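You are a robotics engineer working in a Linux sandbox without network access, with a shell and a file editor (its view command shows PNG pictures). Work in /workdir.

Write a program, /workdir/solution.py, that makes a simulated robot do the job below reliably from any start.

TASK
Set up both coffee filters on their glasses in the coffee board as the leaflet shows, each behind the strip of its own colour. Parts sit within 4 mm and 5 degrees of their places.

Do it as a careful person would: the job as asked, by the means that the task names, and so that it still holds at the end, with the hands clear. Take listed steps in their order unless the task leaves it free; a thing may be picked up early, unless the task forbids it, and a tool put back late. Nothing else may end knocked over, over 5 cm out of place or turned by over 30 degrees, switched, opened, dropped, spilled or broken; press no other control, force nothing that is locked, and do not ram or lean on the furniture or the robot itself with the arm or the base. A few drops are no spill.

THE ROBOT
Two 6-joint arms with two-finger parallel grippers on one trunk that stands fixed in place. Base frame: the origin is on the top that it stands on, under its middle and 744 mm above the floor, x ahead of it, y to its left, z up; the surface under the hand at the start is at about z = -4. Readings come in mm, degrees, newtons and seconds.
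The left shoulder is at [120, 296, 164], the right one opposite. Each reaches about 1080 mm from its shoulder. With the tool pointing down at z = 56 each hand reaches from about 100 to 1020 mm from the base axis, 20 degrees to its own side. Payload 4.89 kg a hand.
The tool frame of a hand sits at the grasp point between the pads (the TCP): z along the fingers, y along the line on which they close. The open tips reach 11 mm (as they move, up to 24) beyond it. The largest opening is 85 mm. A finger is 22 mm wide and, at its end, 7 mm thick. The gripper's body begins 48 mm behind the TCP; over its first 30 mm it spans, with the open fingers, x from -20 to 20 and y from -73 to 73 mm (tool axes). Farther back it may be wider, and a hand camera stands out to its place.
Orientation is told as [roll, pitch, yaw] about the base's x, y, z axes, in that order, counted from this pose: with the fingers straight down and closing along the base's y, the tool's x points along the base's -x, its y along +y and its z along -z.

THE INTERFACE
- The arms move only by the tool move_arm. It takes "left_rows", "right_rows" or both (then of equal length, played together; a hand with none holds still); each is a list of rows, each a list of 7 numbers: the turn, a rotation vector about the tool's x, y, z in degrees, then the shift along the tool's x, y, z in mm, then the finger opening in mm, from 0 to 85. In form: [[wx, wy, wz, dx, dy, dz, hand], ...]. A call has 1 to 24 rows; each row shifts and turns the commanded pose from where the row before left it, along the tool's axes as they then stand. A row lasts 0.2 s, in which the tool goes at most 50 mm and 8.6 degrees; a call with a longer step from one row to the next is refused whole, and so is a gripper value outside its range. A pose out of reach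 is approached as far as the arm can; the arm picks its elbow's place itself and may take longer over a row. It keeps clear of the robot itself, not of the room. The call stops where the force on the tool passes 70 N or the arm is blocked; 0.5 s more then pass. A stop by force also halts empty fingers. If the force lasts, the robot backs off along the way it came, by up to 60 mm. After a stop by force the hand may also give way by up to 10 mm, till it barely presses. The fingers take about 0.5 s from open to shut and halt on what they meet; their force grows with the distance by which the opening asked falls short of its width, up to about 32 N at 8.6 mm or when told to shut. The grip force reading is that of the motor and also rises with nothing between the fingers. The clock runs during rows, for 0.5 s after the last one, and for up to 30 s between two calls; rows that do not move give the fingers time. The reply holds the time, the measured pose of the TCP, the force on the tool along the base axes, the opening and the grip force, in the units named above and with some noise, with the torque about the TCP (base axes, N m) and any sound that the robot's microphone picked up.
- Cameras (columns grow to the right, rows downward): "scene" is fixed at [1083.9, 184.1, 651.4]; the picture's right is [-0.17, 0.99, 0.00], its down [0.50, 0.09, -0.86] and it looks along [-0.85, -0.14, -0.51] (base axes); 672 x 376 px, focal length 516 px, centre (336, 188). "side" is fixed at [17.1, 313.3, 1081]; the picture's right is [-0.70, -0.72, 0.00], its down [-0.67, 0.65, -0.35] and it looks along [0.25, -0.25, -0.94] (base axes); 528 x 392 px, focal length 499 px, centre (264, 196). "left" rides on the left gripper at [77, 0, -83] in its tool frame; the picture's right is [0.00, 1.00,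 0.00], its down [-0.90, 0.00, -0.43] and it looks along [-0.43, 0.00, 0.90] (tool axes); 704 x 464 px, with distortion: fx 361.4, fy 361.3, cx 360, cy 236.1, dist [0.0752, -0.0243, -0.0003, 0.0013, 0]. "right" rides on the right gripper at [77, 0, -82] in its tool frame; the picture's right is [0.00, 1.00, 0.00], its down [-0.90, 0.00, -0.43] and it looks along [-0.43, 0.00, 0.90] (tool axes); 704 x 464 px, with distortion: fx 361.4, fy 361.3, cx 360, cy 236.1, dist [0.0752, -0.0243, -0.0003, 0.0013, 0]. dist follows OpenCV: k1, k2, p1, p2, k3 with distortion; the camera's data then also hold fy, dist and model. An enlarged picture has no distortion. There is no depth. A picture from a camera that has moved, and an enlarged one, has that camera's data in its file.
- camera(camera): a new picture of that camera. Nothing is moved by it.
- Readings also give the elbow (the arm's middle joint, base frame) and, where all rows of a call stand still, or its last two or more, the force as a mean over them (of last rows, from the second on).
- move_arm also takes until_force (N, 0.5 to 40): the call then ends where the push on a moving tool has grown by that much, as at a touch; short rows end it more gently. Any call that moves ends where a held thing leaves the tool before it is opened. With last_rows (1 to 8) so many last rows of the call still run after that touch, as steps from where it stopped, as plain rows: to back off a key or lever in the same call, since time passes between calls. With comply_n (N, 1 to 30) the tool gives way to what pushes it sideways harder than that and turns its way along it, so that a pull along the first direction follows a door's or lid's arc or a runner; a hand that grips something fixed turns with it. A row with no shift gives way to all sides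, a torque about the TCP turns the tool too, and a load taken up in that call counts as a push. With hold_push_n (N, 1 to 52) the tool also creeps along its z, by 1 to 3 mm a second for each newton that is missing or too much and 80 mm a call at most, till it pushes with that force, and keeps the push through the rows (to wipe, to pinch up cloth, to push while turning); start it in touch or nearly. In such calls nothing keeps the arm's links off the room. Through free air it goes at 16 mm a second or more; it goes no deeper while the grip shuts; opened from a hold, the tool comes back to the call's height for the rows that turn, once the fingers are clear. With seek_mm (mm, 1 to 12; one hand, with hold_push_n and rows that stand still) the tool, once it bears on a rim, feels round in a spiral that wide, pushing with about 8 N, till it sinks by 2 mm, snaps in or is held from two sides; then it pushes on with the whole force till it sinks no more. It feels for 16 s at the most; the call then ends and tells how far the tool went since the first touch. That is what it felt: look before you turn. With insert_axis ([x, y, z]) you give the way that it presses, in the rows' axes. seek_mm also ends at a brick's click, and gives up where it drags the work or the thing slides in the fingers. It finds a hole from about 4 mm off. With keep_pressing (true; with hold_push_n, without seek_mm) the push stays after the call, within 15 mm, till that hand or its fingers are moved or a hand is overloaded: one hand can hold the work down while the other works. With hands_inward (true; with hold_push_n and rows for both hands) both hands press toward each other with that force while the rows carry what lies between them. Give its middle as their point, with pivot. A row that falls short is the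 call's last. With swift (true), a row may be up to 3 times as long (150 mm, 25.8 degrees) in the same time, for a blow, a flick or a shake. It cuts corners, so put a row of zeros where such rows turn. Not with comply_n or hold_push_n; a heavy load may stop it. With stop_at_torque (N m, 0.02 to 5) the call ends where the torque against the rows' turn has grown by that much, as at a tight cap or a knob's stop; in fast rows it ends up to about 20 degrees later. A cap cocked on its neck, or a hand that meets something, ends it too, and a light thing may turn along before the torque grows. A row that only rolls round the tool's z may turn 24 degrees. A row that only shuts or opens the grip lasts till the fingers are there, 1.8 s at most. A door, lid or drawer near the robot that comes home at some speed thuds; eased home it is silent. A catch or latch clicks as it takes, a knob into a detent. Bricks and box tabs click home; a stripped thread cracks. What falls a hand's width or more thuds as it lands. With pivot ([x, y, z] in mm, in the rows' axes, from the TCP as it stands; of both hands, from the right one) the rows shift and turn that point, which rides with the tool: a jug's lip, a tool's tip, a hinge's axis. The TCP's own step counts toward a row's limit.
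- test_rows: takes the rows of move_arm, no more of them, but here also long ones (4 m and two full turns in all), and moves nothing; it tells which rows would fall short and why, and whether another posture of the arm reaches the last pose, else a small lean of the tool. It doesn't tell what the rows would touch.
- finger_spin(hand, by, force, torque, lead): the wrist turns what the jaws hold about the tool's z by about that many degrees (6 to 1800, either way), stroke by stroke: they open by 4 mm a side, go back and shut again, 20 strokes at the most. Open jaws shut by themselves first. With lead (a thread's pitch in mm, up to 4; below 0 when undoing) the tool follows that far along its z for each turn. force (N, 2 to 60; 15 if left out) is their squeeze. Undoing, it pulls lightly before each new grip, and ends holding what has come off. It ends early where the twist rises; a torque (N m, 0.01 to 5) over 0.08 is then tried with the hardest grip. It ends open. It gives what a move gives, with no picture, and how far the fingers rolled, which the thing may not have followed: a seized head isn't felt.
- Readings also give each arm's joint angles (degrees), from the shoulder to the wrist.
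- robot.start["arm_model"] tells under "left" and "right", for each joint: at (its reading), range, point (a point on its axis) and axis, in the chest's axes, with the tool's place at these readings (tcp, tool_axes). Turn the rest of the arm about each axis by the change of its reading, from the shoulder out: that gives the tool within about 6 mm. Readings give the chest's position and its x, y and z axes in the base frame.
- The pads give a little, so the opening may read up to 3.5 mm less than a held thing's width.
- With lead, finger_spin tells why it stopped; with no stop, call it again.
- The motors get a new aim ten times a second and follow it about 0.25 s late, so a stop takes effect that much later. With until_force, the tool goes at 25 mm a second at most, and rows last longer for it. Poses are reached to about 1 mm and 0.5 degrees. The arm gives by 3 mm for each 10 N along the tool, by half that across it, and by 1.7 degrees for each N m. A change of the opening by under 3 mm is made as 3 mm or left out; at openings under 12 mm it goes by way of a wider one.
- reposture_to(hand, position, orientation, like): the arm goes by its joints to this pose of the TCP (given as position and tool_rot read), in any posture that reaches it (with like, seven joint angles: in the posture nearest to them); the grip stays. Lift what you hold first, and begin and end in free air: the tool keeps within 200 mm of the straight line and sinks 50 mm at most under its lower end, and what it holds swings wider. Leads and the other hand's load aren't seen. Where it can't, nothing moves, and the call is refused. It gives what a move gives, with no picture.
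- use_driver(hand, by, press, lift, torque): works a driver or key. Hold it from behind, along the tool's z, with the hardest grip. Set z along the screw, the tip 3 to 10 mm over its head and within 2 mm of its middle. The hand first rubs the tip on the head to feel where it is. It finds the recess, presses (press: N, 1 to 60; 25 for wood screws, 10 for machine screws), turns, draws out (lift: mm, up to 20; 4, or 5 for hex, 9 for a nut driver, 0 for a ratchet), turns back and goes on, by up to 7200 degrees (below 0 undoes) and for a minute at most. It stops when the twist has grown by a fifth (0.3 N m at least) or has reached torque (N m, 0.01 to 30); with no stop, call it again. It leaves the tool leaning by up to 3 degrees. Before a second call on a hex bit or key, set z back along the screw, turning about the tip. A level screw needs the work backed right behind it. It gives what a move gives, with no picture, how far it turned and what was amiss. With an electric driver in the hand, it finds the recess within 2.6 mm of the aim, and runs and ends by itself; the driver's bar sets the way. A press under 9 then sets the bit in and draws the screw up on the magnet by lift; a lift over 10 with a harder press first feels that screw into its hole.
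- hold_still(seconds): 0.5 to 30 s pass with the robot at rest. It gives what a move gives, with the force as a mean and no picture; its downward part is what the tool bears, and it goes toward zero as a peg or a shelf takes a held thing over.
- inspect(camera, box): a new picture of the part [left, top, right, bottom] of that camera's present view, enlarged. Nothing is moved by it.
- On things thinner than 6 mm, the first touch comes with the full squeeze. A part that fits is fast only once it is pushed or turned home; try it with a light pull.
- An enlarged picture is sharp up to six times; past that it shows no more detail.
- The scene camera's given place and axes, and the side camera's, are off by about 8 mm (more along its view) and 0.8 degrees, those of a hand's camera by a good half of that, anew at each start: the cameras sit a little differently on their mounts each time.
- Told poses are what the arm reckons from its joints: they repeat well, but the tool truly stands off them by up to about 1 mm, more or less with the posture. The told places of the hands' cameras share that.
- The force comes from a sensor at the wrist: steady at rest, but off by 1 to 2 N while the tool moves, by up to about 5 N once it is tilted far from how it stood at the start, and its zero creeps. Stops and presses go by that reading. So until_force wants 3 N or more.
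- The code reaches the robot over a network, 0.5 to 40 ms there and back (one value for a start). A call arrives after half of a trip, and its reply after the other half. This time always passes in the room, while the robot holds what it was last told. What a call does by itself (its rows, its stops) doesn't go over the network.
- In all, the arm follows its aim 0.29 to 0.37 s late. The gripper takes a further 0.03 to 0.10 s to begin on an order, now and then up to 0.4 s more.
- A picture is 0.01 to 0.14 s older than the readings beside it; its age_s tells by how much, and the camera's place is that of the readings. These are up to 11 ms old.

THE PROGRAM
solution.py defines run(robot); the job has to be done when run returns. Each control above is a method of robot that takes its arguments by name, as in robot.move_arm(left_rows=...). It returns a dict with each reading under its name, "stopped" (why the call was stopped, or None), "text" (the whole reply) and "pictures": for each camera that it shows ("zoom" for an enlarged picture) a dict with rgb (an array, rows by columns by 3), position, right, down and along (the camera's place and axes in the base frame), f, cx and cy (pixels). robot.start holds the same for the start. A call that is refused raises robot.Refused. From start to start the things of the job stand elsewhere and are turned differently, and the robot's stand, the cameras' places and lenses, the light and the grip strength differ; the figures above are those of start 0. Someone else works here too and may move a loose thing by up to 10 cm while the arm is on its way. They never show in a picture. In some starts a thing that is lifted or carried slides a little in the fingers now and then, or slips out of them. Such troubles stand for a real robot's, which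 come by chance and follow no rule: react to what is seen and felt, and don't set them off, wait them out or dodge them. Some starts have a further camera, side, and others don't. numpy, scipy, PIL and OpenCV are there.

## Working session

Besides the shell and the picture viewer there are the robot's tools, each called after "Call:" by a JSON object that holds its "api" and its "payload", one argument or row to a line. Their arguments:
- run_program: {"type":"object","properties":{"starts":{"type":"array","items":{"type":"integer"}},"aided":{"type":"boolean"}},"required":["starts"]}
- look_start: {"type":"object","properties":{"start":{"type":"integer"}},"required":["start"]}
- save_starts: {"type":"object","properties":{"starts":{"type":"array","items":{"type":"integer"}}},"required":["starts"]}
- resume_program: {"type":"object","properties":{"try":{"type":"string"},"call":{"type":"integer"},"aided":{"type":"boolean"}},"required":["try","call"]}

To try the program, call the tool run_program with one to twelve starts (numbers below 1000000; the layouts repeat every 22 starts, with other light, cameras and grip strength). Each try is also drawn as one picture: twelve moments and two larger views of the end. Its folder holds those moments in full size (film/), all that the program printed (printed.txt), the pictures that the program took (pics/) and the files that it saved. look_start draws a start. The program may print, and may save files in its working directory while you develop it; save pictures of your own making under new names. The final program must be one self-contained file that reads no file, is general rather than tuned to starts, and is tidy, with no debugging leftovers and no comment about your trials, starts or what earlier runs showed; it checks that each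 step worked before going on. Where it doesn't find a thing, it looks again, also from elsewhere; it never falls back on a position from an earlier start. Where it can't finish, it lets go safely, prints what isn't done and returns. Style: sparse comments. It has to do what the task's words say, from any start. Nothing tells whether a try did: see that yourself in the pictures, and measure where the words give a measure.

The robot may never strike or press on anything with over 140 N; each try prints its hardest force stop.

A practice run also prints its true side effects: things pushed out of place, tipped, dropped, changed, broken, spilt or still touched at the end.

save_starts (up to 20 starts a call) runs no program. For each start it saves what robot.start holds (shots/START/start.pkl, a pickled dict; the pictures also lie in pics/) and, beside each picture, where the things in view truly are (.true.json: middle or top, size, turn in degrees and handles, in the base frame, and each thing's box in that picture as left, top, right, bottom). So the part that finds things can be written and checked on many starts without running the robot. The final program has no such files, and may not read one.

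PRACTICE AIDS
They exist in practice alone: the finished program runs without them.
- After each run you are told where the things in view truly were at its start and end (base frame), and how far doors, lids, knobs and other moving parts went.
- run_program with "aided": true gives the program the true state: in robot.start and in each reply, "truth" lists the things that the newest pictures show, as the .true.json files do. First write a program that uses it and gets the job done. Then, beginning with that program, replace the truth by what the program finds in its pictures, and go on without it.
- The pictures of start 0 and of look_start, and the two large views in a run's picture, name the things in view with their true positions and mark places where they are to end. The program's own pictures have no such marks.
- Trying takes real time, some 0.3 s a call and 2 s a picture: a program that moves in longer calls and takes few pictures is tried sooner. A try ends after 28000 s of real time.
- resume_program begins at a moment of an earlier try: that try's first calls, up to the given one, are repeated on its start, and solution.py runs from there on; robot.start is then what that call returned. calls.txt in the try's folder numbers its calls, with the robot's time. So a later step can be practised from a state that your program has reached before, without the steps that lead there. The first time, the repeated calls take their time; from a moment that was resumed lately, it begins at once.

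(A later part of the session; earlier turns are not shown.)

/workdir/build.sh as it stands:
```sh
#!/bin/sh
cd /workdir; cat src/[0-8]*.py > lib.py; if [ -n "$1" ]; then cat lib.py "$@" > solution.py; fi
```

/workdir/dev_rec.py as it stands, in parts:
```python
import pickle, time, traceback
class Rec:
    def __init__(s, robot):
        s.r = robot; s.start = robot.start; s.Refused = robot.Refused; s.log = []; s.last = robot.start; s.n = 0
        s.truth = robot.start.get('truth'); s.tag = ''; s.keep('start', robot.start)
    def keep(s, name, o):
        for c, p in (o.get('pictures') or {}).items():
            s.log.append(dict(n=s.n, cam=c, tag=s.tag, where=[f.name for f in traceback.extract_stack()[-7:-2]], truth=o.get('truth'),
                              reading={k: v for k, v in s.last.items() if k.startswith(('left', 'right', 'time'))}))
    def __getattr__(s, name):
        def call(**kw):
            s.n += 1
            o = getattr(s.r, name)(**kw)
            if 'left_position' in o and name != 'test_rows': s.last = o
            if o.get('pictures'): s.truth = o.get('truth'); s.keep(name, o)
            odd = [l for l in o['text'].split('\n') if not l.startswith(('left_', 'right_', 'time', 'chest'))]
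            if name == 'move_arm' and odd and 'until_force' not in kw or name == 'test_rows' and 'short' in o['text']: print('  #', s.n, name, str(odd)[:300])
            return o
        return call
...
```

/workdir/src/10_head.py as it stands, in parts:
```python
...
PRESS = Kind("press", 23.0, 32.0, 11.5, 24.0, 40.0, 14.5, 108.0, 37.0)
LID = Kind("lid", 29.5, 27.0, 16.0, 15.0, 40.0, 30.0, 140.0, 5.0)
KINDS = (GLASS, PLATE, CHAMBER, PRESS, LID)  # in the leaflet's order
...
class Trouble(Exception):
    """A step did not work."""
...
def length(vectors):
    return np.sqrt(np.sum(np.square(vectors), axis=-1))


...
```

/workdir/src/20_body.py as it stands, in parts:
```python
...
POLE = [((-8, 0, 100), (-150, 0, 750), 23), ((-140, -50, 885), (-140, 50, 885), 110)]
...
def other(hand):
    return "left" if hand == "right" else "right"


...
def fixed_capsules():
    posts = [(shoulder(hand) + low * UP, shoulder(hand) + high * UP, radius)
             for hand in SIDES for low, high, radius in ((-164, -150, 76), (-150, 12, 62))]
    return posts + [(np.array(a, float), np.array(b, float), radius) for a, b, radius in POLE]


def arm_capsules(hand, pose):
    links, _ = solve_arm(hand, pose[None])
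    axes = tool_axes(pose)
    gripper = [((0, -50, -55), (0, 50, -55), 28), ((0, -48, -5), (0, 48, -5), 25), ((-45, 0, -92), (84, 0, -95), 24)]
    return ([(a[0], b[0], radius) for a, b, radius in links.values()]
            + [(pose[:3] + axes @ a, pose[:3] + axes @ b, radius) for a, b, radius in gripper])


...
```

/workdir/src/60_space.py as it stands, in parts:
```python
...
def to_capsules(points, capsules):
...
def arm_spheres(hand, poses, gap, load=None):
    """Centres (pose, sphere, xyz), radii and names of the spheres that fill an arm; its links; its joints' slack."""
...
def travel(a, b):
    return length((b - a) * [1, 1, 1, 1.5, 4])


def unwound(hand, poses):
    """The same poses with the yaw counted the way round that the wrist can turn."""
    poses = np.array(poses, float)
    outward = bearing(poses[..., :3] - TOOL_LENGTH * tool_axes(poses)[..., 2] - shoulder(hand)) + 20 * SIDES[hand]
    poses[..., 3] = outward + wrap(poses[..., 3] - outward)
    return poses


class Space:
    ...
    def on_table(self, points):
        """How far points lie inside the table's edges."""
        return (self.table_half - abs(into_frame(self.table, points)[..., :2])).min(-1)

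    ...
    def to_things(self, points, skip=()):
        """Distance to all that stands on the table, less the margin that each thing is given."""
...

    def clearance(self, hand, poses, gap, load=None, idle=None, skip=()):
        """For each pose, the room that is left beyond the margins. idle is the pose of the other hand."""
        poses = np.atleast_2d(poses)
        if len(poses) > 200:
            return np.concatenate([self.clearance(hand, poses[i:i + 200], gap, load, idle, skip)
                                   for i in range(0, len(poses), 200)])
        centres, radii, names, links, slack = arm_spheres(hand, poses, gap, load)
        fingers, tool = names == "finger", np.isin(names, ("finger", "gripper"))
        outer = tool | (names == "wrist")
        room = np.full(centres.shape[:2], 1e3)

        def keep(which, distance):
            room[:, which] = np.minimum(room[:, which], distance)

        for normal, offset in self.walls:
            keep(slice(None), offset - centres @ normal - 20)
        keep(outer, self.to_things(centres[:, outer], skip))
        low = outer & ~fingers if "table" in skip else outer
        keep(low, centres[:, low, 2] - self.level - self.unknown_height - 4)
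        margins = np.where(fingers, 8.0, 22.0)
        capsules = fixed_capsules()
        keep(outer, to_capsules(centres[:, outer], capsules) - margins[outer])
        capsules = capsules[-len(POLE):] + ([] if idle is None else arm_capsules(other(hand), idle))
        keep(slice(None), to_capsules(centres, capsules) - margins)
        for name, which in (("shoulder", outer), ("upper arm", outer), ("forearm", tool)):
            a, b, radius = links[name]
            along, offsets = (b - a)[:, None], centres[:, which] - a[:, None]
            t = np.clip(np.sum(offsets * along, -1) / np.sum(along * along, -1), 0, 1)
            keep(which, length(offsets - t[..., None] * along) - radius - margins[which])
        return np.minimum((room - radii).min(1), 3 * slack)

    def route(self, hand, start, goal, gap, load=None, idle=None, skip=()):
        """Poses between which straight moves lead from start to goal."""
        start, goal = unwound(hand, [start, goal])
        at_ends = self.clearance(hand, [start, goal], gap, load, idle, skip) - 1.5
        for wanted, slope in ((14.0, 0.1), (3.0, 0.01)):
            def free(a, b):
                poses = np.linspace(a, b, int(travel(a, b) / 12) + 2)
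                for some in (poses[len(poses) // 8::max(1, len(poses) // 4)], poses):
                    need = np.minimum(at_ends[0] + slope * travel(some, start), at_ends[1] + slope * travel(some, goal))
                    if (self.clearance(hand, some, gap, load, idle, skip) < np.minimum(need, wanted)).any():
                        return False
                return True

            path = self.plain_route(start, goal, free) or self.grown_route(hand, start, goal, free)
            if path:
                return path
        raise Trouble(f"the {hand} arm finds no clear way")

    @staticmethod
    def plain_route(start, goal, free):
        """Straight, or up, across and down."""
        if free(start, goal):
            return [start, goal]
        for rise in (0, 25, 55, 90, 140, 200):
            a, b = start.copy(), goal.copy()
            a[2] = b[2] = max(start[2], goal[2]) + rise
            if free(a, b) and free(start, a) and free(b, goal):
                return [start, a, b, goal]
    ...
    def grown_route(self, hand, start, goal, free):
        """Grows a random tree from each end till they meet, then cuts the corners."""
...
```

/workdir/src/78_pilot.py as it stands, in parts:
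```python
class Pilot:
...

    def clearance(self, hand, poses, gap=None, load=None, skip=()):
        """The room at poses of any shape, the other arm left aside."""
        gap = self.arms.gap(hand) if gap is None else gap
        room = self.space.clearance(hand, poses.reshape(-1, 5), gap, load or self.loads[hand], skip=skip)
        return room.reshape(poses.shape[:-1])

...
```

Call:
{"api": "run_program", "payload": {
  "starts": [0],
  "aided": true
}}

```text
start 0: the program ran to its end; ended at 365 s after 316 calls; force stops 0; side effects: none; picture: runs/011_start0/film.png
truly, at the start (base frame, mm): coffee glass middle [368.0, 145.0, 33.0], turned -76.0 degrees; silver filter plate middle [242.0, -385.0, 6.0], turned -151.0 degrees; silver filter chamber middle [356.0, 295.0, 23.0], turned 79.0 degrees; silver filter press middle [138.0, -85.0, 12.0], turned -169.0 degrees; silver filter lid middle [220.0, 442.0, 9.0], turned 133.0 degrees; coffee glass middle [383.0, -256.0, 33.0], turned -69.0 degrees; gold filter plate middle [211.0, 177.0, 6.0], turned -83.0 degrees; gold filter chamber middle [483.0, -300.0, 23.0], turned 77.0 degrees; gold filter press middle [102.0, 179.0, 12.0], turned 83.0 degrees; gold filter lid middle [224.0, -287.0, 9.0], turned 101.0 degrees; coffee filter leaflet middle [587.0, 64.0, 128.0], turned -98.0 degrees; coffee board middle [292.0, -54.0, 7.0], turned -84.0 degrees
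truly, at the end (base frame, mm): coffee glass middle [285.0, 11.0, 45.0], turned -106.0 degrees; silver filter plate middle [285.0, 10.0, 84.0], turned 158.0 degrees; silver filter chamber middle [285.0, 10.0, 113.0], turned 139.0 degrees; silver filter press middle [285.0, 10.0, 120.0], turned 151.0 degrees; silver filter lid middle [285.0, 9.0, 148.0], turned -97.0 degrees; coffee glass middle [299.0, -119.0, 45.0], turned -69.0 degrees; gold filter plate middle [299.0, -119.0, 84.0], turned -93.0 degrees; gold filter chamber middle [299.0, -119.0, 113.0], turned 57.0 degrees; gold filter press middle [299.0, -119.0, 120.0], turned 34.0 degrees; gold filter lid middle [298.0, -119.0, 148.0], turned 72.0 degrees; coffee board middle [292.0, -54.0, 7.0], turned -84.0 degrees; coffee filter leaflet middle [587.0, 64.0, 128.0], turned -98.0 degrees
 0.2 0.4] 1 15.6
  # 274 move_arm ["right joints allow a turn about the tool's z of: [190.0, -150.0]"]
  # 277 move_arm ["right joints allow a turn about the tool's z of: [190.0, -150.0]"]
  load right [70. 20.] [0.1 0.5 0.8] 0 15.6
  # 279 move_arm ["right joints allow a turn about the tool's z of: [190.0, -150.0]"]
  # 280 move_arm ["right joints allow a turn about the tool's z of: [190.0, -150.0]"]
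  # 281 move_arm ["right joints allow a turn about the tool's z of: [190.0, -150.0]"]
  touched True [-0.2 -0.2 -0.7 -0.1 -0.1]
  # 283 move_arm ["right joints allow a turn about the tool's z of: [190.0, -150.0]"]
  # 284 move_arm ["right joints allow a turn about the tool's z of: [190.0, -150.0]"]
  # 285 move_arm ["right joints allow a turn about the tool's z of: [190.0, -150.0]"]
gold lid call 286 t 329.4
  # 287 move_arm ["left joints allow a turn about the tool's z of: [170.0, -170.0]"]
  # 289 move_arm ["right joints allow a turn about the tool's z of: [220.0, -120.0]"]
  # 290 move_arm ["right joints allow a turn about the tool's z of: [100.0, -250.0]"]
  # 291 move_arm ["right joints allow a turn about the tool's z of: [160.0, -180.0]"]
  # 293 move_arm ["left joints allow a turn about the tool's z of: [180.0, -160.0]"]
  # 295 move_arm ["left joints allow a turn about the tool's z of: [180.0, -170.0]"]
  # 296 move_arm ["left joints allow a turn about the tool's z of: [180.0, -160.0]"]
  # 297 move_arm ["left joints allow a turn about the tool's z of: [180.0, -160.0]"]
  # 300 move_arm ["left joints allow a turn about the tool's z of: [180.0, -170.0]"]
  # 301 move_arm ["left joints allow a turn about the tool's z of: [180.0, -160.0]"]
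  load left [-60.   0.] [0.7 0.1 0.2] 1 15.6
  # 304 move_arm ["left joints allow a turn about the tool's z of: [140.0, -210.0]"]
  # 307 move_arm ["left joints allow a turn about the tool's z of: [130.0, -210.0]"]
  load left [-90.  -0.] [ 0.3 -0.5  0.8] 0 15.6
  # 309 move_arm ["left joints allow a turn about the tool's z of: [130.0, -210.0]"]
  # 310 move_arm ["left joints allow a turn about the tool's z of: [130.0, -210.0]"]
  # 311 move_arm ["left joints allow a turn about the tool's z of: [130.0, -210.0]"]
  touched True [-0.2 -0.5 -0.9 -0.2  0.1]
  # 313 move_arm ["left joints allow a turn about the tool's z of: [130.0, -210.0]"]
  # 314 move_arm ["left joints allow a turn about the tool's z of: [130.0, -210.0]"]
  # 315 move_arm ["left joints allow a turn about the tool's z of: [130.0, -210.0]"]
real 284 cpu 7
```

```bash
cd /workdir; grep -v "joints allow" runs/011_start0/printed.txt | cut -c1-200; ls runs/011_start0 runs/011_start0/pics | head -20 | tr '\n' ' '; du -sh runs/011_start0; df -h . | tail -1
python3 - <<'E'
s=open('/workdir/dev_rec.py').read()
s=s.replace("'time', 'chest'))]","'time', 'chest')) and 'joints allow' not in l and 'mean force' not in l]")
s=s.replace("class Rec:","_out = []\ndef print(*a): _out.append(' '.join(map(str, a)))\nclass Rec:")
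s+="        open('out.txt', 'w').write('\\n'.join(_out) + '\\n'); _out.clear()\n"
open('/workdir/dev_rec.py','w').write(s)
E
./build.sh dev_truth.py dev_rec.py
```

```text
level felt -4.62 true -4.0
silver glass call 45 t 59.5
  load left [110.  -0.] [-0.5  0.2  0.6] 0 57.1
  load left [80. -0.] [-0.6  0.4  0.7] 0 57.1
  touched True [0.8 0.3 0.5 0.  0. ]
gold glass call 70 t 85.1
  load right [-50.   0.] [ 0.6 -0.8  1. ] 1 57.1
  load right [-50.   0.] [ 0.4 -0.1  0.4] 1 57.1
  touched True [ 0.4  0.1  0.4 -0.1 -0.1]
silver plate call 97 t 113.6
  load left [-30.  -0.] [-0.6 -0.5  0.5] 0 78.9
  load left [-80.  -0.] [ 0.  -0.7  0.3] 0 78.9
  touched True [ 0.3 -0.8  0.1 -0.1 -0.1]
gold plate call 124 t 146.3
  load right [120.   0.] [-0.9  0.2  0.7] 1 79.6
  load right [110.  -0.] [-0.7 -0.3  0.4] 0 79.6
  touched True [ 0.3 -0.1 -0.   0.   0.2]
silver chamber call 151 t 178.3
  load left [-10.   0.] [-0.2 -0.2  0.6] 0 54.4
  load left [50.  0.] [-0.1 -0.1 -0. ] 0 54.4
  touched True [ 0.2 -0.   0.2 -0.2  0.1]
gold chamber call 179 t 209.1
  load right [-20.  -0.] [-0.1  0.1  0.3] 1 54.1
  load right [-40.  -0.] [0.1 0.7 0.5] 1 54.1
  touched True [ 0.3  0.1 -0.2 -0.3  0.1]
silver press call 207 t 239.0
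  load right [-70.   0.] [-0.2  0.3 -0.1] 0 11.6
  load right [-110.    0.] [0.4 0.  0.4] 0 11.6
  touched True [ 0.3  0.1 -0.2  0.2  0.1]
gold press call 232 t 265.8
  load right [-80.  -0.] [-0.7 -0.1  0.3] 0 11.6
  load right [-130.    0.] [-0.3 -0.4 -0.1] 0 11.6
  touched True [ 0.1 -0.6  0.   0.   0.5]
silver lid call 260 t 299.6
  load right [-60.  20.] [0.1 0.2 0.4] 1 15.6
  load right [70. 20.] [0.1 0.5 0.8] 0 15.6
  touched True [-0.2 -0.2 -0.7 -0.1 -0.1]
gold lid call 286 t 329.4
  load left [-60.   0.] [0.7 0.1 0.2] 1 15.6
  load left [-90.  -0.] [ 0.3 -0.5  0.8] 0 15.6
  touched True [-0.2 -0.5 -0.9 -0.2  0.1]
real 284 cpu 7
runs/011_start0: calls.txt film film.png log.pkl pics printed.txt solution.py  runs/011_start0/pics: 000_left.json 000_left.png 000_right.json 000_right.png 000_scene.json 000_scene.png 000_side.json 000_side.png 003_right.json 003_right.png 37M	runs/011_start0
/dev/vda        252G  1.9G   80G   3% /
```

View /workdir/runs/011_start0/film.png

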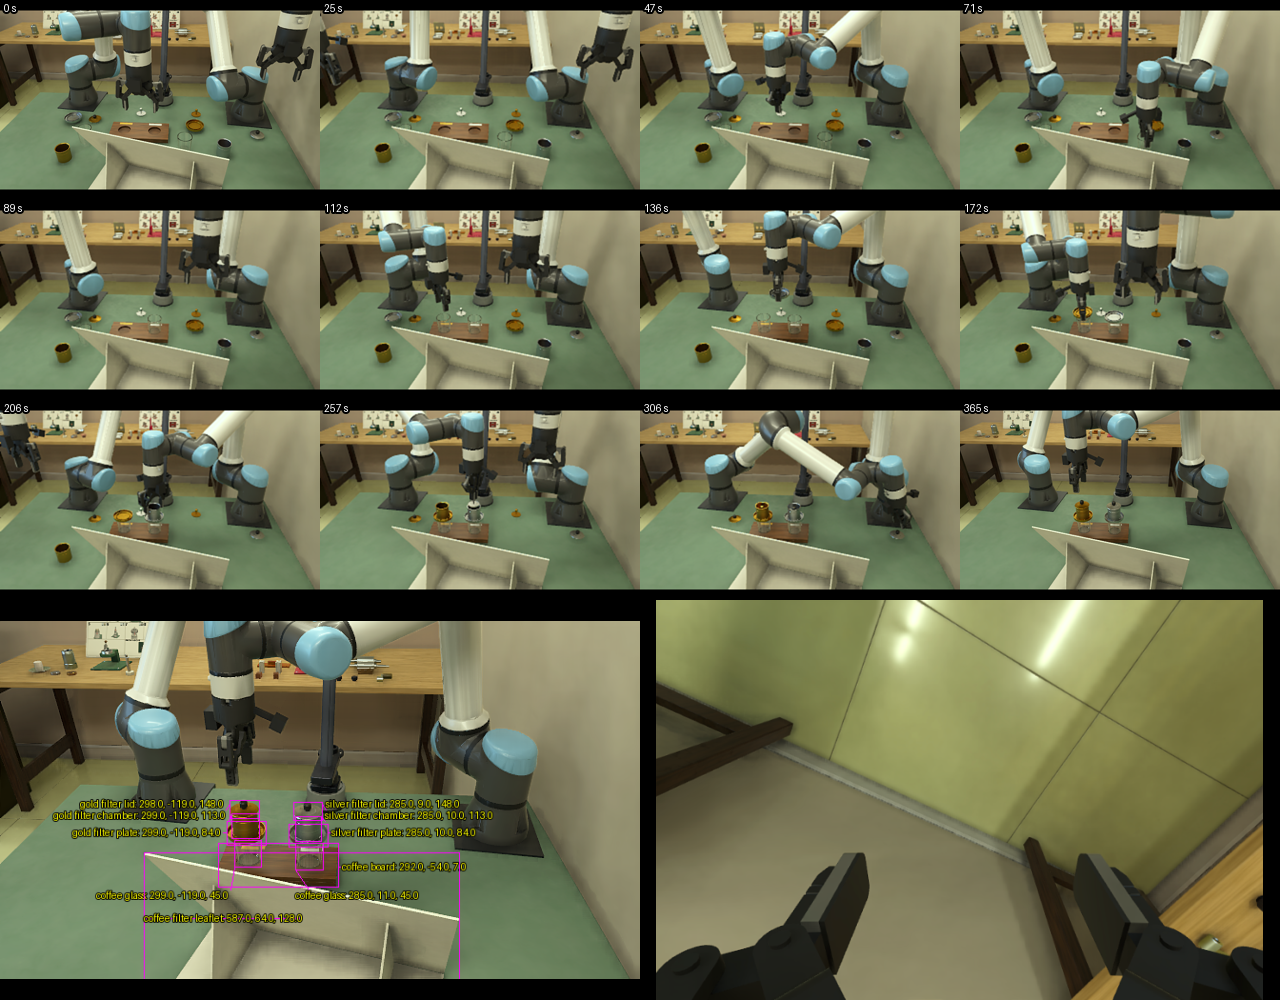

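```bash
cd /workdir; python3 - <<'E'
s=open('src/60_space.py').read()
a=s.index('    def clearance('); b=s.index('    @staticmethod\n    def plain_route')
s=s[:a]+'''    def clearance(self, hand, poses, gap, load=None, idle=None, skip=()):
        """For each pose, the room left beyond the margins: to walls, to the table's surroundings, to things on
        the table, to the robot and to the joints' limits. idle is the pose of the other hand."""
        poses = np.atleast_2d(poses)
        if len(poses) > 200:
            return np.concatenate([self.clearance(hand, poses[i:i + 200], gap, load, idle, skip)
                                   for i in range(0, len(poses), 200)])
        centres, radii, names, links, slack = arm_spheres(hand, poses, gap, load)
        padded = radii + np.where(names == "finger", 8.0, 22.0)
        to_wall = np.min([offset - centres @ normal for normal, offset in self.walls], 0)
        walls = (to_wall - radii).min(1) - 20
        capsules = fixed_capsules()[-len(POLE):] + ([] if idle is None else arm_capsules(other(hand), idle))
        robot = [(to_capsules(centres, capsules) - padded).min(1)]

        outer = np.isin(names, ("wrist", "gripper", "finger"))
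        centres, radii, padded, names = centres[:, outer], radii[outer], padded[outer], names[outer]
        # Furniture lines the wall, so near it the hands stay over the table.
        fence = self.on_table(centres) + np.clip(to_wall[:, outer] - 650, 110, 320) - radii
        over = centres[..., 2] - self.level - self.unknown_height - 4 + 1e3 * ("table" in skip) * (names == "finger")
        things = np.minimum(self.to_things(centres, skip), over) - radii
        robot.append((to_capsules(centres, fixed_capsules()) - padded).min(1))
        for name in ("shoulder", "upper arm", "forearm"):
            a, b, radius = links[name]
            along, offsets = (b - a)[:, None], centres - a[:, None]
            t = np.clip(np.sum(offsets * along, -1) / np.sum(along * along, -1), 0, 1)
            room = length(offsets - t[..., None] * along) - radius - padded
            robot.append(room[:, (names != "wrist") | (name != "forearm")].min(1))
        return np.stack([walls, fence.min(1), things.min(1), np.min(robot, 0), 3 * slack], -1)

    def route(self, hand, start, goal, gap, load=None, idle=None):
        """Poses between which straight moves lead from start to goal."""
        start, goal = unwound(hand, [start, goal])
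        at_start, at_goal = self.clearance(hand, [start, goal], gap, load, idle) - 1.5
        for wanted, slope in ((14.0, 0.1), (3.0, 0.01)):
            def free(a, b):
                poses = np.linspace(a, b, int(travel(a, b) / 12) + 2)
                for some in (poses[len(poses) // 8::max(1, len(poses) // 4)], poses):
                    need = np.minimum(at_start + slope * travel(some, start)[:, None],
                                      at_goal + slope * travel(some, goal)[:, None])
                    if (self.clearance(hand, some, gap, load, idle) < np.minimum(need, wanted)).any():
                        return False
                return True

            path = self.plain_route(start, goal, free) or self.grown_route(hand, start, goal, free)
            if path:
                return path
        raise Trouble(f"the {hand} arm finds no clear way")

'''+s[b:]
open('src/60_space.py','w').write(s)
s=open('src/78_pilot.py').read()
s=s.replace("return room.reshape(poses.shape[:-1])","return room.min(1).reshape(poses.shape[:-1])")
open('src/78_pilot.py','w').write(s)
E
sed -i 's/30.0, 140.0, 5.0)/30.0, 139.0, 6.0)/' src/10_head.py; ./build.sh dev_truth.py dev_rec.py; python3 -c "import solution"
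```

```text
(no output)
```

Call:
{"api": "run_program", "payload": {
  "starts": [47,49,50,52,53,55,56,13,62,64],
  "aided": true
}}

```text
start 47: the program ran to its end; ended at 94 s after 75 calls; force stops 0; side effects: none; picture: runs/012_start47/film.png
truly, at the start (base frame, mm): coffee glass middle [395.0, 44.0, 32.0], turned -97.0 degrees; silver filter plate middle [-45.0, -337.0, 5.0], turned -13.0 degrees; silver filter chamber middle [130.0, 218.0, 22.0], turned -39.0 degrees; silver filter press middle [204.0, -398.0, 11.0], turned 74.0 degrees; silver filter lid middle [15.0, 120.0, 8.0], turned 72.0 degrees; coffee glass middle [229.0, -285.0, 32.0], turned -1.0 degrees; gold filter plate middle [216.0, 357.0, 5.0], turned 159.0 degrees; gold filter chamber middle [290.0, -197.0, 22.0], turned 156.0 degrees; gold filter press middle [340.0, 199.0, 11.0], turned 109.0 degrees; gold filter lid middle [128.0, -311.0, 8.0], turned -154.0 degrees; coffee filter leaflet middle [522.0, -148.0, 127.0], turned -110.0 degrees; coffee board middle [195.0, -51.0, 6.0], turned -104.0 degrees
truly, at the end (base frame, mm): coffee glass middle [210.0, 13.0, 44.0], turned -16.0 degrees; silver filter plate middle [-45.0, -337.0, 5.0], turned -13.0 degrees; silver filter chamber middle [130.0, 218.0, 22.0], turned -39.0 degrees; silver filter press middle [204.0, -398.0, 11.0], turned 74.0 degrees; silver filter lid middle [15.0, 120.0, 8.0], turned 72.0 degrees; coffee glass middle [296.0, -257.0, 24.0], turned -51.0 degrees; gold filter plate middle [216.0, 357.0, 5.0], turned 159.0 degrees; gold filter chamber middle [290.0, -197.0, 22.0], turned 156.0 degrees; gold filter press middle [340.0, 199.0, 11.0], turned 109.0 degrees; gold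 filter lid middle [128.0, -311.0, 8.0], turned -154.0 degrees; coffee board middle [195.0, -51.0, 6.0], turned -104.0 degrees; coffee filter leaflet middle [522.0, -148.0, 127.0], turned -110.0 degrees

start 49: the program ran to its end; ended at 201 s after 160 calls; force stops 0; side effects: phin plate gold is still touched; picture: runs/012_start49/film.png
truly, at the start (base frame, mm): coffee glass middle [340.0, 76.0, 31.0], turned -133.0 degrees; silver filter plate middle [97.0, -253.0, 4.0], turned 135.0 degrees; silver filter chamber middle [103.0, 212.0, 21.0], turned -175.0 degrees; silver filter press middle [1.0, -122.0, 9.0], turned -157.0 degrees; silver filter lid middle [440.0, 347.0, 7.0], turned -40.0 degrees; coffee glass middle [260.0, -184.0, 31.0], turned -98.0 degrees; gold filter plate middle [194.0, 425.0, 4.0], turned -48.0 degrees; gold filter chamber middle [355.0, -123.0, 21.0], turned 108.0 degrees; gold filter press middle [413.0, 219.0, 9.0], turned -142.0 degrees; gold filter lid middle [231.0, -413.0, 7.0], turned -130.0 degrees; coffee filter leaflet middle [551.0, -74.0, 126.0], turned -94.0 degrees; coffee board middle [201.0, -5.0, 4.0], turned -94.0 degrees
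truly, at the end (base frame, mm): coffee glass middle [206.0, 60.0, 43.0], turned -73.0 degrees; silver filter plate middle [206.0, 60.0, 82.0], turned 95.0 degrees; silver filter chamber middle [103.0, 212.0, 21.0], turned -175.0 degrees; silver filter press middle [1.0, -122.0, 9.0], turned -157.0 degrees; silver filter lid middle [440.0, 347.0, 7.0], turned -40.0 degrees; coffee glass middle [193.0, -68.0, 45.0], turned -107.0 degrees; gold filter plate middle [198.0, -71.0, 93.0], turned -80.0 degrees; gold filter chamber middle [355.0, -123.0, 21.0], turned 108.0 degrees; gold filter press middle [413.0, 219.0, 9.0], turned -142.0 degrees; gold filter lid middle [231.0, -413.0, 7.0], turned -130.0 degrees; coffee board middle [201.0, -5.0, 4.0], turned -94.0 degrees; coffee filter leaflet middle [551.0, -74.0, 126.0], turned -94.0 degrees

start 50: the program ran to its end; ended at 414 s after 318 calls; force stops 0; side effects: none; picture: runs/012_start50/film.png
truly, at the start (base frame, mm): coffee glass middle [338.0, 118.0, 32.0], turned 32.0 degrees; silver filter plate middle [165.0, -520.0, 5.0], turned 31.0 degrees; silver filter chamber middle [466.0, 145.0, 22.0], turned 174.0 degrees; silver filter press middle [170.0, -338.0, 10.0], turned -176.0 degrees; silver filter lid middle [273.0, 287.0, 8.0], turned -156.0 degrees; coffee glass middle [286.0, -319.0, 32.0], turned 119.0 degrees; gold filter plate middle [149.0, 120.0, 5.0], turned 10.0 degrees; gold filter chamber middle [418.0, -328.0, 22.0], turned -115.0 degrees; gold filter press middle [453.0, 300.0, 10.0], turned -83.0 degrees; gold filter lid middle [294.0, -501.0, 8.0], turned -144.0 degrees; coffee filter leaflet middle [595.0, -176.0, 127.0], turned -92.0 degrees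; coffee board middle [270.0, -109.0, 5.0], turned -91.0 degrees
truly, at the end (base frame, mm): coffee glass middle [272.0, -44.0, 44.0], turned 102.0 degrees; silver filter plate middle [272.0, -45.0, 83.0], turned 141.0 degrees; silver filter chamber middle [271.0, -45.0, 112.0], turned -136.0 degrees; silver filter press middle [271.0, -45.0, 118.0], turned -136.0 degrees; silver filter lid middle [271.0, -46.0, 147.0], turned -146.0 degrees; coffee glass middle [268.0, -174.0, 44.0], turned 100.0 degrees; gold filter plate middle [268.0, -174.0, 83.0], turned -30.0 degrees; gold filter chamber middle [269.0, -174.0, 112.0], turned -116.0 degrees; gold filter press middle [268.0, -174.0, 118.0], turned -103.0 degrees; gold filter lid middle [270.0, -174.0, 147.0], turned 116.0 degrees; coffee board middle [270.0, -109.0, 5.0], turned -91.0 degrees; coffee filter leaflet middle [595.0, -176.0, 127.0], turned -92.0 degrees

start 52: the program ran to its end; ended at 387 s after 324 calls; force stops 0; side effects: none; picture: runs/012_start52/film.png
truly, at the start (base frame, mm): coffee glass middle [363.0, 110.0, 37.0], turned -91.0 degrees; silver filter plate middle [333.0, -403.0, 10.0], turned -19.0 degrees; silver filter chamber middle [192.0, 414.0, 27.0], turned 38.0 degrees; silver filter press middle [156.0, -140.0, 15.0], turned 17.0 degrees; silver filter lid middle [420.0, 272.0, 13.0], turned 39.0 degrees; coffee glass middle [366.0, -278.0, 37.0], turned -94.0 degrees; gold filter plate middle [231.0, 134.0, 10.0], turned -117.0 degrees; gold filter chamber middle [424.0, -97.0, 27.0], turned -179.0 degrees; gold filter press middle [462.0, -3.0, 15.0], turned 111.0 degrees; gold filter lid middle [189.0, -290.0, 13.0], turned 61.0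 degrees; coffee filter leaflet middle [634.0, 49.0, 132.0], turned -89.0 degrees
truly, at the end (base frame, mm): coffee glass middle [294.0, -18.0, 49.0], turned -31.0 degrees; silver filter plate middle [294.0, -18.0, 88.0], turned -80.0 degrees; silver filter chamber middle [295.0, -17.0, 117.0], turned 18.0 degrees; silver filter press middle [295.0, -17.0, 123.0], turned 87.0 degrees; silver filter lid middle [296.0, -18.0, 152.0], turned 89.0 degrees; coffee glass middle [297.0, -147.0, 49.0], turned -115.0 degrees; gold filter plate middle [298.0, -148.0, 88.0], turned -38.0 degrees; gold filter chamber middle [297.0, -148.0, 117.0], turned 131.0 degrees; gold filter press middle [298.0, -148.0, 123.0], turned 42.0 degrees; gold filter lid middle [297.0, -149.0, 152.0], turned 50.0 degrees; coffee board middle [295.0, -83.0, 10.0], turned -89.0 degrees; coffee filter leaflet middle [634.0, 49.0, 132.0], turned -89.0 degrees

start 53: the program ran to its end; ended at 114 s after 92 calls; force stops 0; side effects: phin glass is still touched; picture: runs/012_start53/film.png
truly, at the start (base frame, mm): coffee glass middle [241.0, 176.0, 37.0], turned -139.0 degrees; silver filter plate middle [-106.0, -249.0, 10.0], turned -151.0 degrees; silver filter chamber middle [277.0, 420.0, 27.0], turned -50.0 degrees; silver filter press middle [67.0, -266.0, 15.0], turned 175.0 degrees; silver filter lid middle [373.0, 318.0, 13.0], turned 168.0 degrees; coffee glass middle [270.0, -254.0, 37.0], turned 173.0 degrees; gold filter plate middle [334.0, 12.0, 10.0], turned -28.0 degrees; gold filter chamber middle [182.0, -321.0, 27.0], turned -177.0 degrees; gold filter press middle [90.0, 283.0, 15.0], turned 96.0 degrees; gold filter lid middle [186.0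, -221.0, 13.0], turned 151.0 degrees; coffee filter leaflet middle [535.0, -116.0, 132.0], turned -103.0 degrees; coffee board middle [187.0, -33.0, 10.0], turned -102.0 degrees
truly, at the end (base frame, mm): coffee glass middle [200.0, 30.0, 49.0], turned 162.0 degrees; silver filter plate middle [-106.0, -249.0, 10.0], turned -151.0 degrees; silver filter chamber middle [277.0, 420.0, 27.0], turned -50.0 degrees; silver filter press middle [67.0, -266.0, 15.0], turned 175.0 degrees; silver filter lid middle [373.0, 318.0, 13.0], turned 168.0 degrees; coffee glass middle [174.0, -97.0, 57.0], turned 93.0 degrees; gold filter plate middle [334.0, 12.0, 10.0], turned -28.0 degrees; gold filter chamber middle [182.0, -321.0, 27.0], turned -177.0 degrees; gold filter press middle [90.0, 283.0, 15.0], turned 96.0 degrees; gold filter lid middle [186.0, -221.0, 13.0], turned 151.0 degrees; coffee board middle [187.0, -33.0, 10.0], turned -102.0 degrees; coffee filter leaflet middle [535.0, -116.0, 132.0], turned -103.0 degrees

start 55: the program ran to its end; ended at 402 s after 317 calls; force stops 0; side effects: none; picture: runs/012_start55/film.png
truly, at the start (base frame, mm): coffee glass middle [170.0, -257.0, 29.0], turned 15.0 degrees; silver filter plate middle [323.0, 258.0, 2.0], turned -147.0 degrees; silver filter chamber middle [405.0, -206.0, 19.0], turned 96.0 degrees; silver filter press middle [194.0, 383.0, 7.0], turned -103.0 degrees; silver filter lid middle [413.0, -399.0, 5.0], turned -77.0 degrees; coffee glass middle [2.0, 105.0, 29.0], turned 76.0 degrees; gold filter plate middle [27.0, -103.0, 2.0], turned 85.0 degrees; gold filter chamber middle [166.0, 169.0, 19.0], turned 153.0 degrees; gold filter press middle [200.0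, -345.0, 7.0], turned -143.0 degrees; gold filter lid middle [356.0, 61.0, 5.0], turned 120.0 degrees; coffee board middle [176.0, -66.0, 2.0], turned 95.0 degrees
truly, at the end (base frame, mm): coffee glass middle [182.0, -130.0, 41.0], turned 14.0 degrees; silver filter plate middle [183.0, -130.0, 80.0], turned 113.0 degrees; silver filter chamber middle [183.0, -130.0, 109.0], turned -164.0 degrees; silver filter press middle [183.0, -129.0, 115.0], turned 176.0 degrees; silver filter lid middle [184.0, -130.0, 144.0], turned 153.0 degrees; coffee glass middle [171.0, -1.0, 41.0], turned 26.0 degrees; gold filter plate middle [171.0, -1.0, 80.0], turned 104.0 degrees; gold filter chamber middle [170.0, -1.0, 109.0], turned 83.0 degrees; gold filter press middle [170.0, -2.0, 115.0], turned -73.0 degrees; gold filter lid middle [170.0, -1.0, 144.0], turned 130.0 degrees; coffee board middle [176.0, -66.0, 2.0], turned 95.0 degrees; coffee filter leaflet middle [-169.0, -94.0, 124.0], turned 95.0 degrees

start 56: the program ran to its end; ended at 406 s after 321 calls; force stops 0; side effects: none; picture: runs/012_start56/film.png
truly, at the start (base frame, mm): coffee glass middle [230.0, 358.0, 32.0], turned -97.0 degrees; silver filter plate middle [264.0, -199.0, 5.0], turned 40.0 degrees; silver filter chamber middle [324.0, 337.0, 22.0], turned -91.0 degrees; silver filter lid middle [390.0, 242.0, 8.0], turned 117.0 degrees; coffee glass middle [459.0, -32.0, 32.0], turned -111.0 degrees; gold filter plate middle [34.0, 218.0, 5.0], turned -115.0 degrees; gold filter chamber middle [479.0, -164.0, 22.0], turned 63.0 degrees; gold filter press middle [256.0, 511.0, 10.0], turned -67.0 degrees; gold filter lid middle [354.0, -314.0, 8.0], turned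 -155.0 degrees; coffee board middle [255.0, 111.0, 5.0], turned -80.0 degrees; coffee filter leaflet middle [582.0, 222.0, 127.0], turned -78.0 degrees
truly, at the end (base frame, mm): coffee glass middle [244.0, 176.0, 44.0], turned -107.0 degrees; silver filter plate middle [245.0, 176.0, 83.0], turned -49.0 degrees; silver filter chamber middle [245.0, 176.0, 112.0], turned -11.0 degrees; silver filter lid middle [245.0, 175.0, 147.0], turned 97.0 degrees; coffee glass middle [265.0, 47.0, 44.0], turned 169.0 degrees; gold filter plate middle [265.0, 48.0, 83.0], turned -165.0 degrees; gold filter chamber middle [266.0, 48.0, 112.0], turned 32.0 degrees; gold filter press middle [267.0, 48.0, 118.0], turned 2.0 degrees; gold filter lid middle [266.0, 48.0, 147.0], turned 95.0 degrees; coffee board middle [255.0, 111.0, 5.0], turned -80.0 degrees; coffee filter leaflet middle [582.0, 222.0, 127.0], turned -78.0 degrees

start 13: the program ran to its end; ended at 376 s after 319 calls; force stops 0; side effects: none; picture: runs/012_start13/film.png
truly, at the start (base frame, mm): coffee glass middle [369.0, 350.0, 30.0], turned -89.0 degrees; silver filter plate middle [417.0, 61.0, 3.0], turned -64.0 degrees; silver filter chamber middle [227.0, 328.0, 20.0], turned 116.0 degrees; silver filter press middle [389.0, 191.0, 8.0], turned 72.0 degrees; silver filter lid middle [462.0, 297.0, 6.0], turned -78.0 degrees; coffee glass middle [286.0, -85.0, 30.0], turned -72.0 degrees; gold filter plate middle [258.0, 456.0, 3.0], turned 59.0 degrees; gold filter chamber middle [405.0, -165.0, 20.0], turned -101.0 degrees; gold filter press middle [181.0, 623.0, 8.0], turned 28.0 degrees; gold filter lid middle [314.0, -240.0, 6.0], turned -100.0 degrees; coffee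 board middle [271.0, 134.0, 3.0], turned -89.0 degrees; coffee filter leaflet middle [618.0, 243.0, 125.0], turned -90.0 degrees
truly, at the end (base frame, mm): coffee glass middle [270.0, 200.0, 42.0], turned -99.0 degrees; silver filter plate middle [270.0, 201.0, 81.0], turned -75.0 degrees; silver filter chamber middle [270.0, 201.0, 110.0], turned 136.0 degrees; silver filter press middle [269.0, 201.0, 116.0], turned 122.0 degrees; silver filter lid middle [270.0, 201.0, 145.0], turned -89.0 degrees; coffee glass middle [273.0, 69.0, 42.0], turned -132.0 degrees; gold filter plate middle [274.0, 70.0, 81.0], turned 159.0 degrees; gold filter chamber middle [273.0, 70.0, 110.0], turned 170.0 degrees; gold filter press middle [273.0, 70.0, 116.0], turned 109.0 degrees; gold filter lid middle [273.0, 70.0, 145.0], turned -140.0 degrees; coffee board middle [271.0, 134.0, 3.0], turned -89.0 degrees; coffee filter leaflet middle [618.0, 243.0, 125.0], turned -90.0 degrees

start 62: the program ran to its end; ended at 357 s after 300 calls; force stops 0; side effects: none; picture: runs/012_start62/film.png
truly, at the start (base frame, mm): coffee glass middle [447.0, 216.0, 30.0], turned 180.0 degrees; silver filter plate middle [-45.0, 106.0, 3.0], turned 46.0 degrees; silver filter chamber middle [516.0, 467.0, 20.0], turned -149.0 degrees; silver filter press middle [113.0, 140.0, 9.0], turned -72.0 degrees; silver filter lid middle [617.0, 240.0, 6.0], turned 100.0 degrees; coffee glass middle [224.0, 71.0, 30.0], turned -131.0 degrees; gold filter plate middle [387.0, 408.0, 3.0], turned 157.0 degrees; gold filter chamber middle [-181.0, 40.0, 20.0], turned 117.0 degrees; gold filter press middle [493.0, 339.0, 9.0], turned 58.0 degrees; gold filter lid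 middle [105.0, -24.0, 6.0], turned 38.0 degrees; coffee filter leaflet middle [454.0, -6.0, 126.0], turned -147.0 degrees; coffee board middle [267.0, 238.0, 4.0], turned -145.0 degrees
truly, at the end (base frame, mm): coffee glass middle [321.0, 276.0, 42.0], turned -172.0 degrees; silver filter plate middle [322.0, 275.0, 81.0], turned 6.0 degrees; silver filter chamber middle [322.0, 274.0, 110.0], turned -100.0 degrees; silver filter lid middle [323.0, 274.0, 145.0], turned 74.0 degrees; coffee glass middle [214.0, 201.0, 42.0], turned -161.0 degrees; gold filter plate middle [215.0, 200.0, 81.0], turned -93.0 degrees; gold filter chamber middle [216.0, 200.0, 110.0], turned 48.0 degrees; gold filter press middle [217.0, 199.0, 117.0], turned 168.0 degrees; gold filter lid middle [216.0, 200.0, 145.0], turned -42.0 degrees; coffee board middle [267.0, 238.0, 4.0], turned -145.0 degrees; coffee filter leaflet middle [454.0, -6.0, 126.0], turned -147.0 degrees

start 64: the program ran to its end; ended at 345 s after 307 calls; force stops 0; side effects: none; picture: runs/012_start64/film.png
truly, at the start (base frame, mm): coffee glass middle [281.0, 122.0, 30.0], turned 37.0 degrees; silver filter plate middle [126.0, -583.0, 3.0], turned 42.0 degrees; silver filter chamber middle [387.0, 28.0, 20.0], turned -117.0 degrees; silver filter press middle [310.0, -411.0, 8.0], turned -41.0 degrees; silver filter lid middle [316.0, 225.0, 6.0], turned -19.0 degrees; coffee glass middle [121.0, -274.0, 30.0], turned 75.0 degrees; gold filter plate middle [507.0, 229.0, 3.0], turned -33.0 degrees; gold filter chamber middle [363.0, -141.0, 20.0], turned -117.0 degrees; gold filter press middle [131.0, 99.0, 8.0], turned -63.0 degrees; gold filter lid middle [313.0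, -316.0, 6.0], turned -154.0 degrees; coffee filter leaflet middle [522.0, -214.0, 125.0], turned -104.0 degrees
truly, at the end (base frame, mm): coffee glass middle [233.0, -16.0, 42.0], turned 47.0 degrees; silver filter plate middle [234.0, -16.0, 81.0], turned 12.0 degrees; silver filter chamber middle [234.0, -16.0, 110.0], turned -126.0 degrees; silver filter press middle [234.0, -15.0, 116.0], turned -109.0 degrees; silver filter lid middle [234.0, -16.0, 145.0], turned 1.0 degrees; coffee glass middle [202.0, -141.0, 42.0], turned 45.0 degrees; gold filter plate middle [203.0, -142.0, 81.0], turned 37.0 degrees; gold filter chamber middle [203.0, -142.0, 110.0], turned -126.0 degrees; gold filter press middle [203.0, -143.0, 116.0], turned 36.0 degrees; gold filter lid middle [204.0, -142.0, 145.0], turned 116.0 degrees; coffee board middle [217.0, -78.0, 3.0], turned -104.0 degrees; coffee filter leaflet middle [522.0, -214.0, 125.0], turned -104.0 degrees
```

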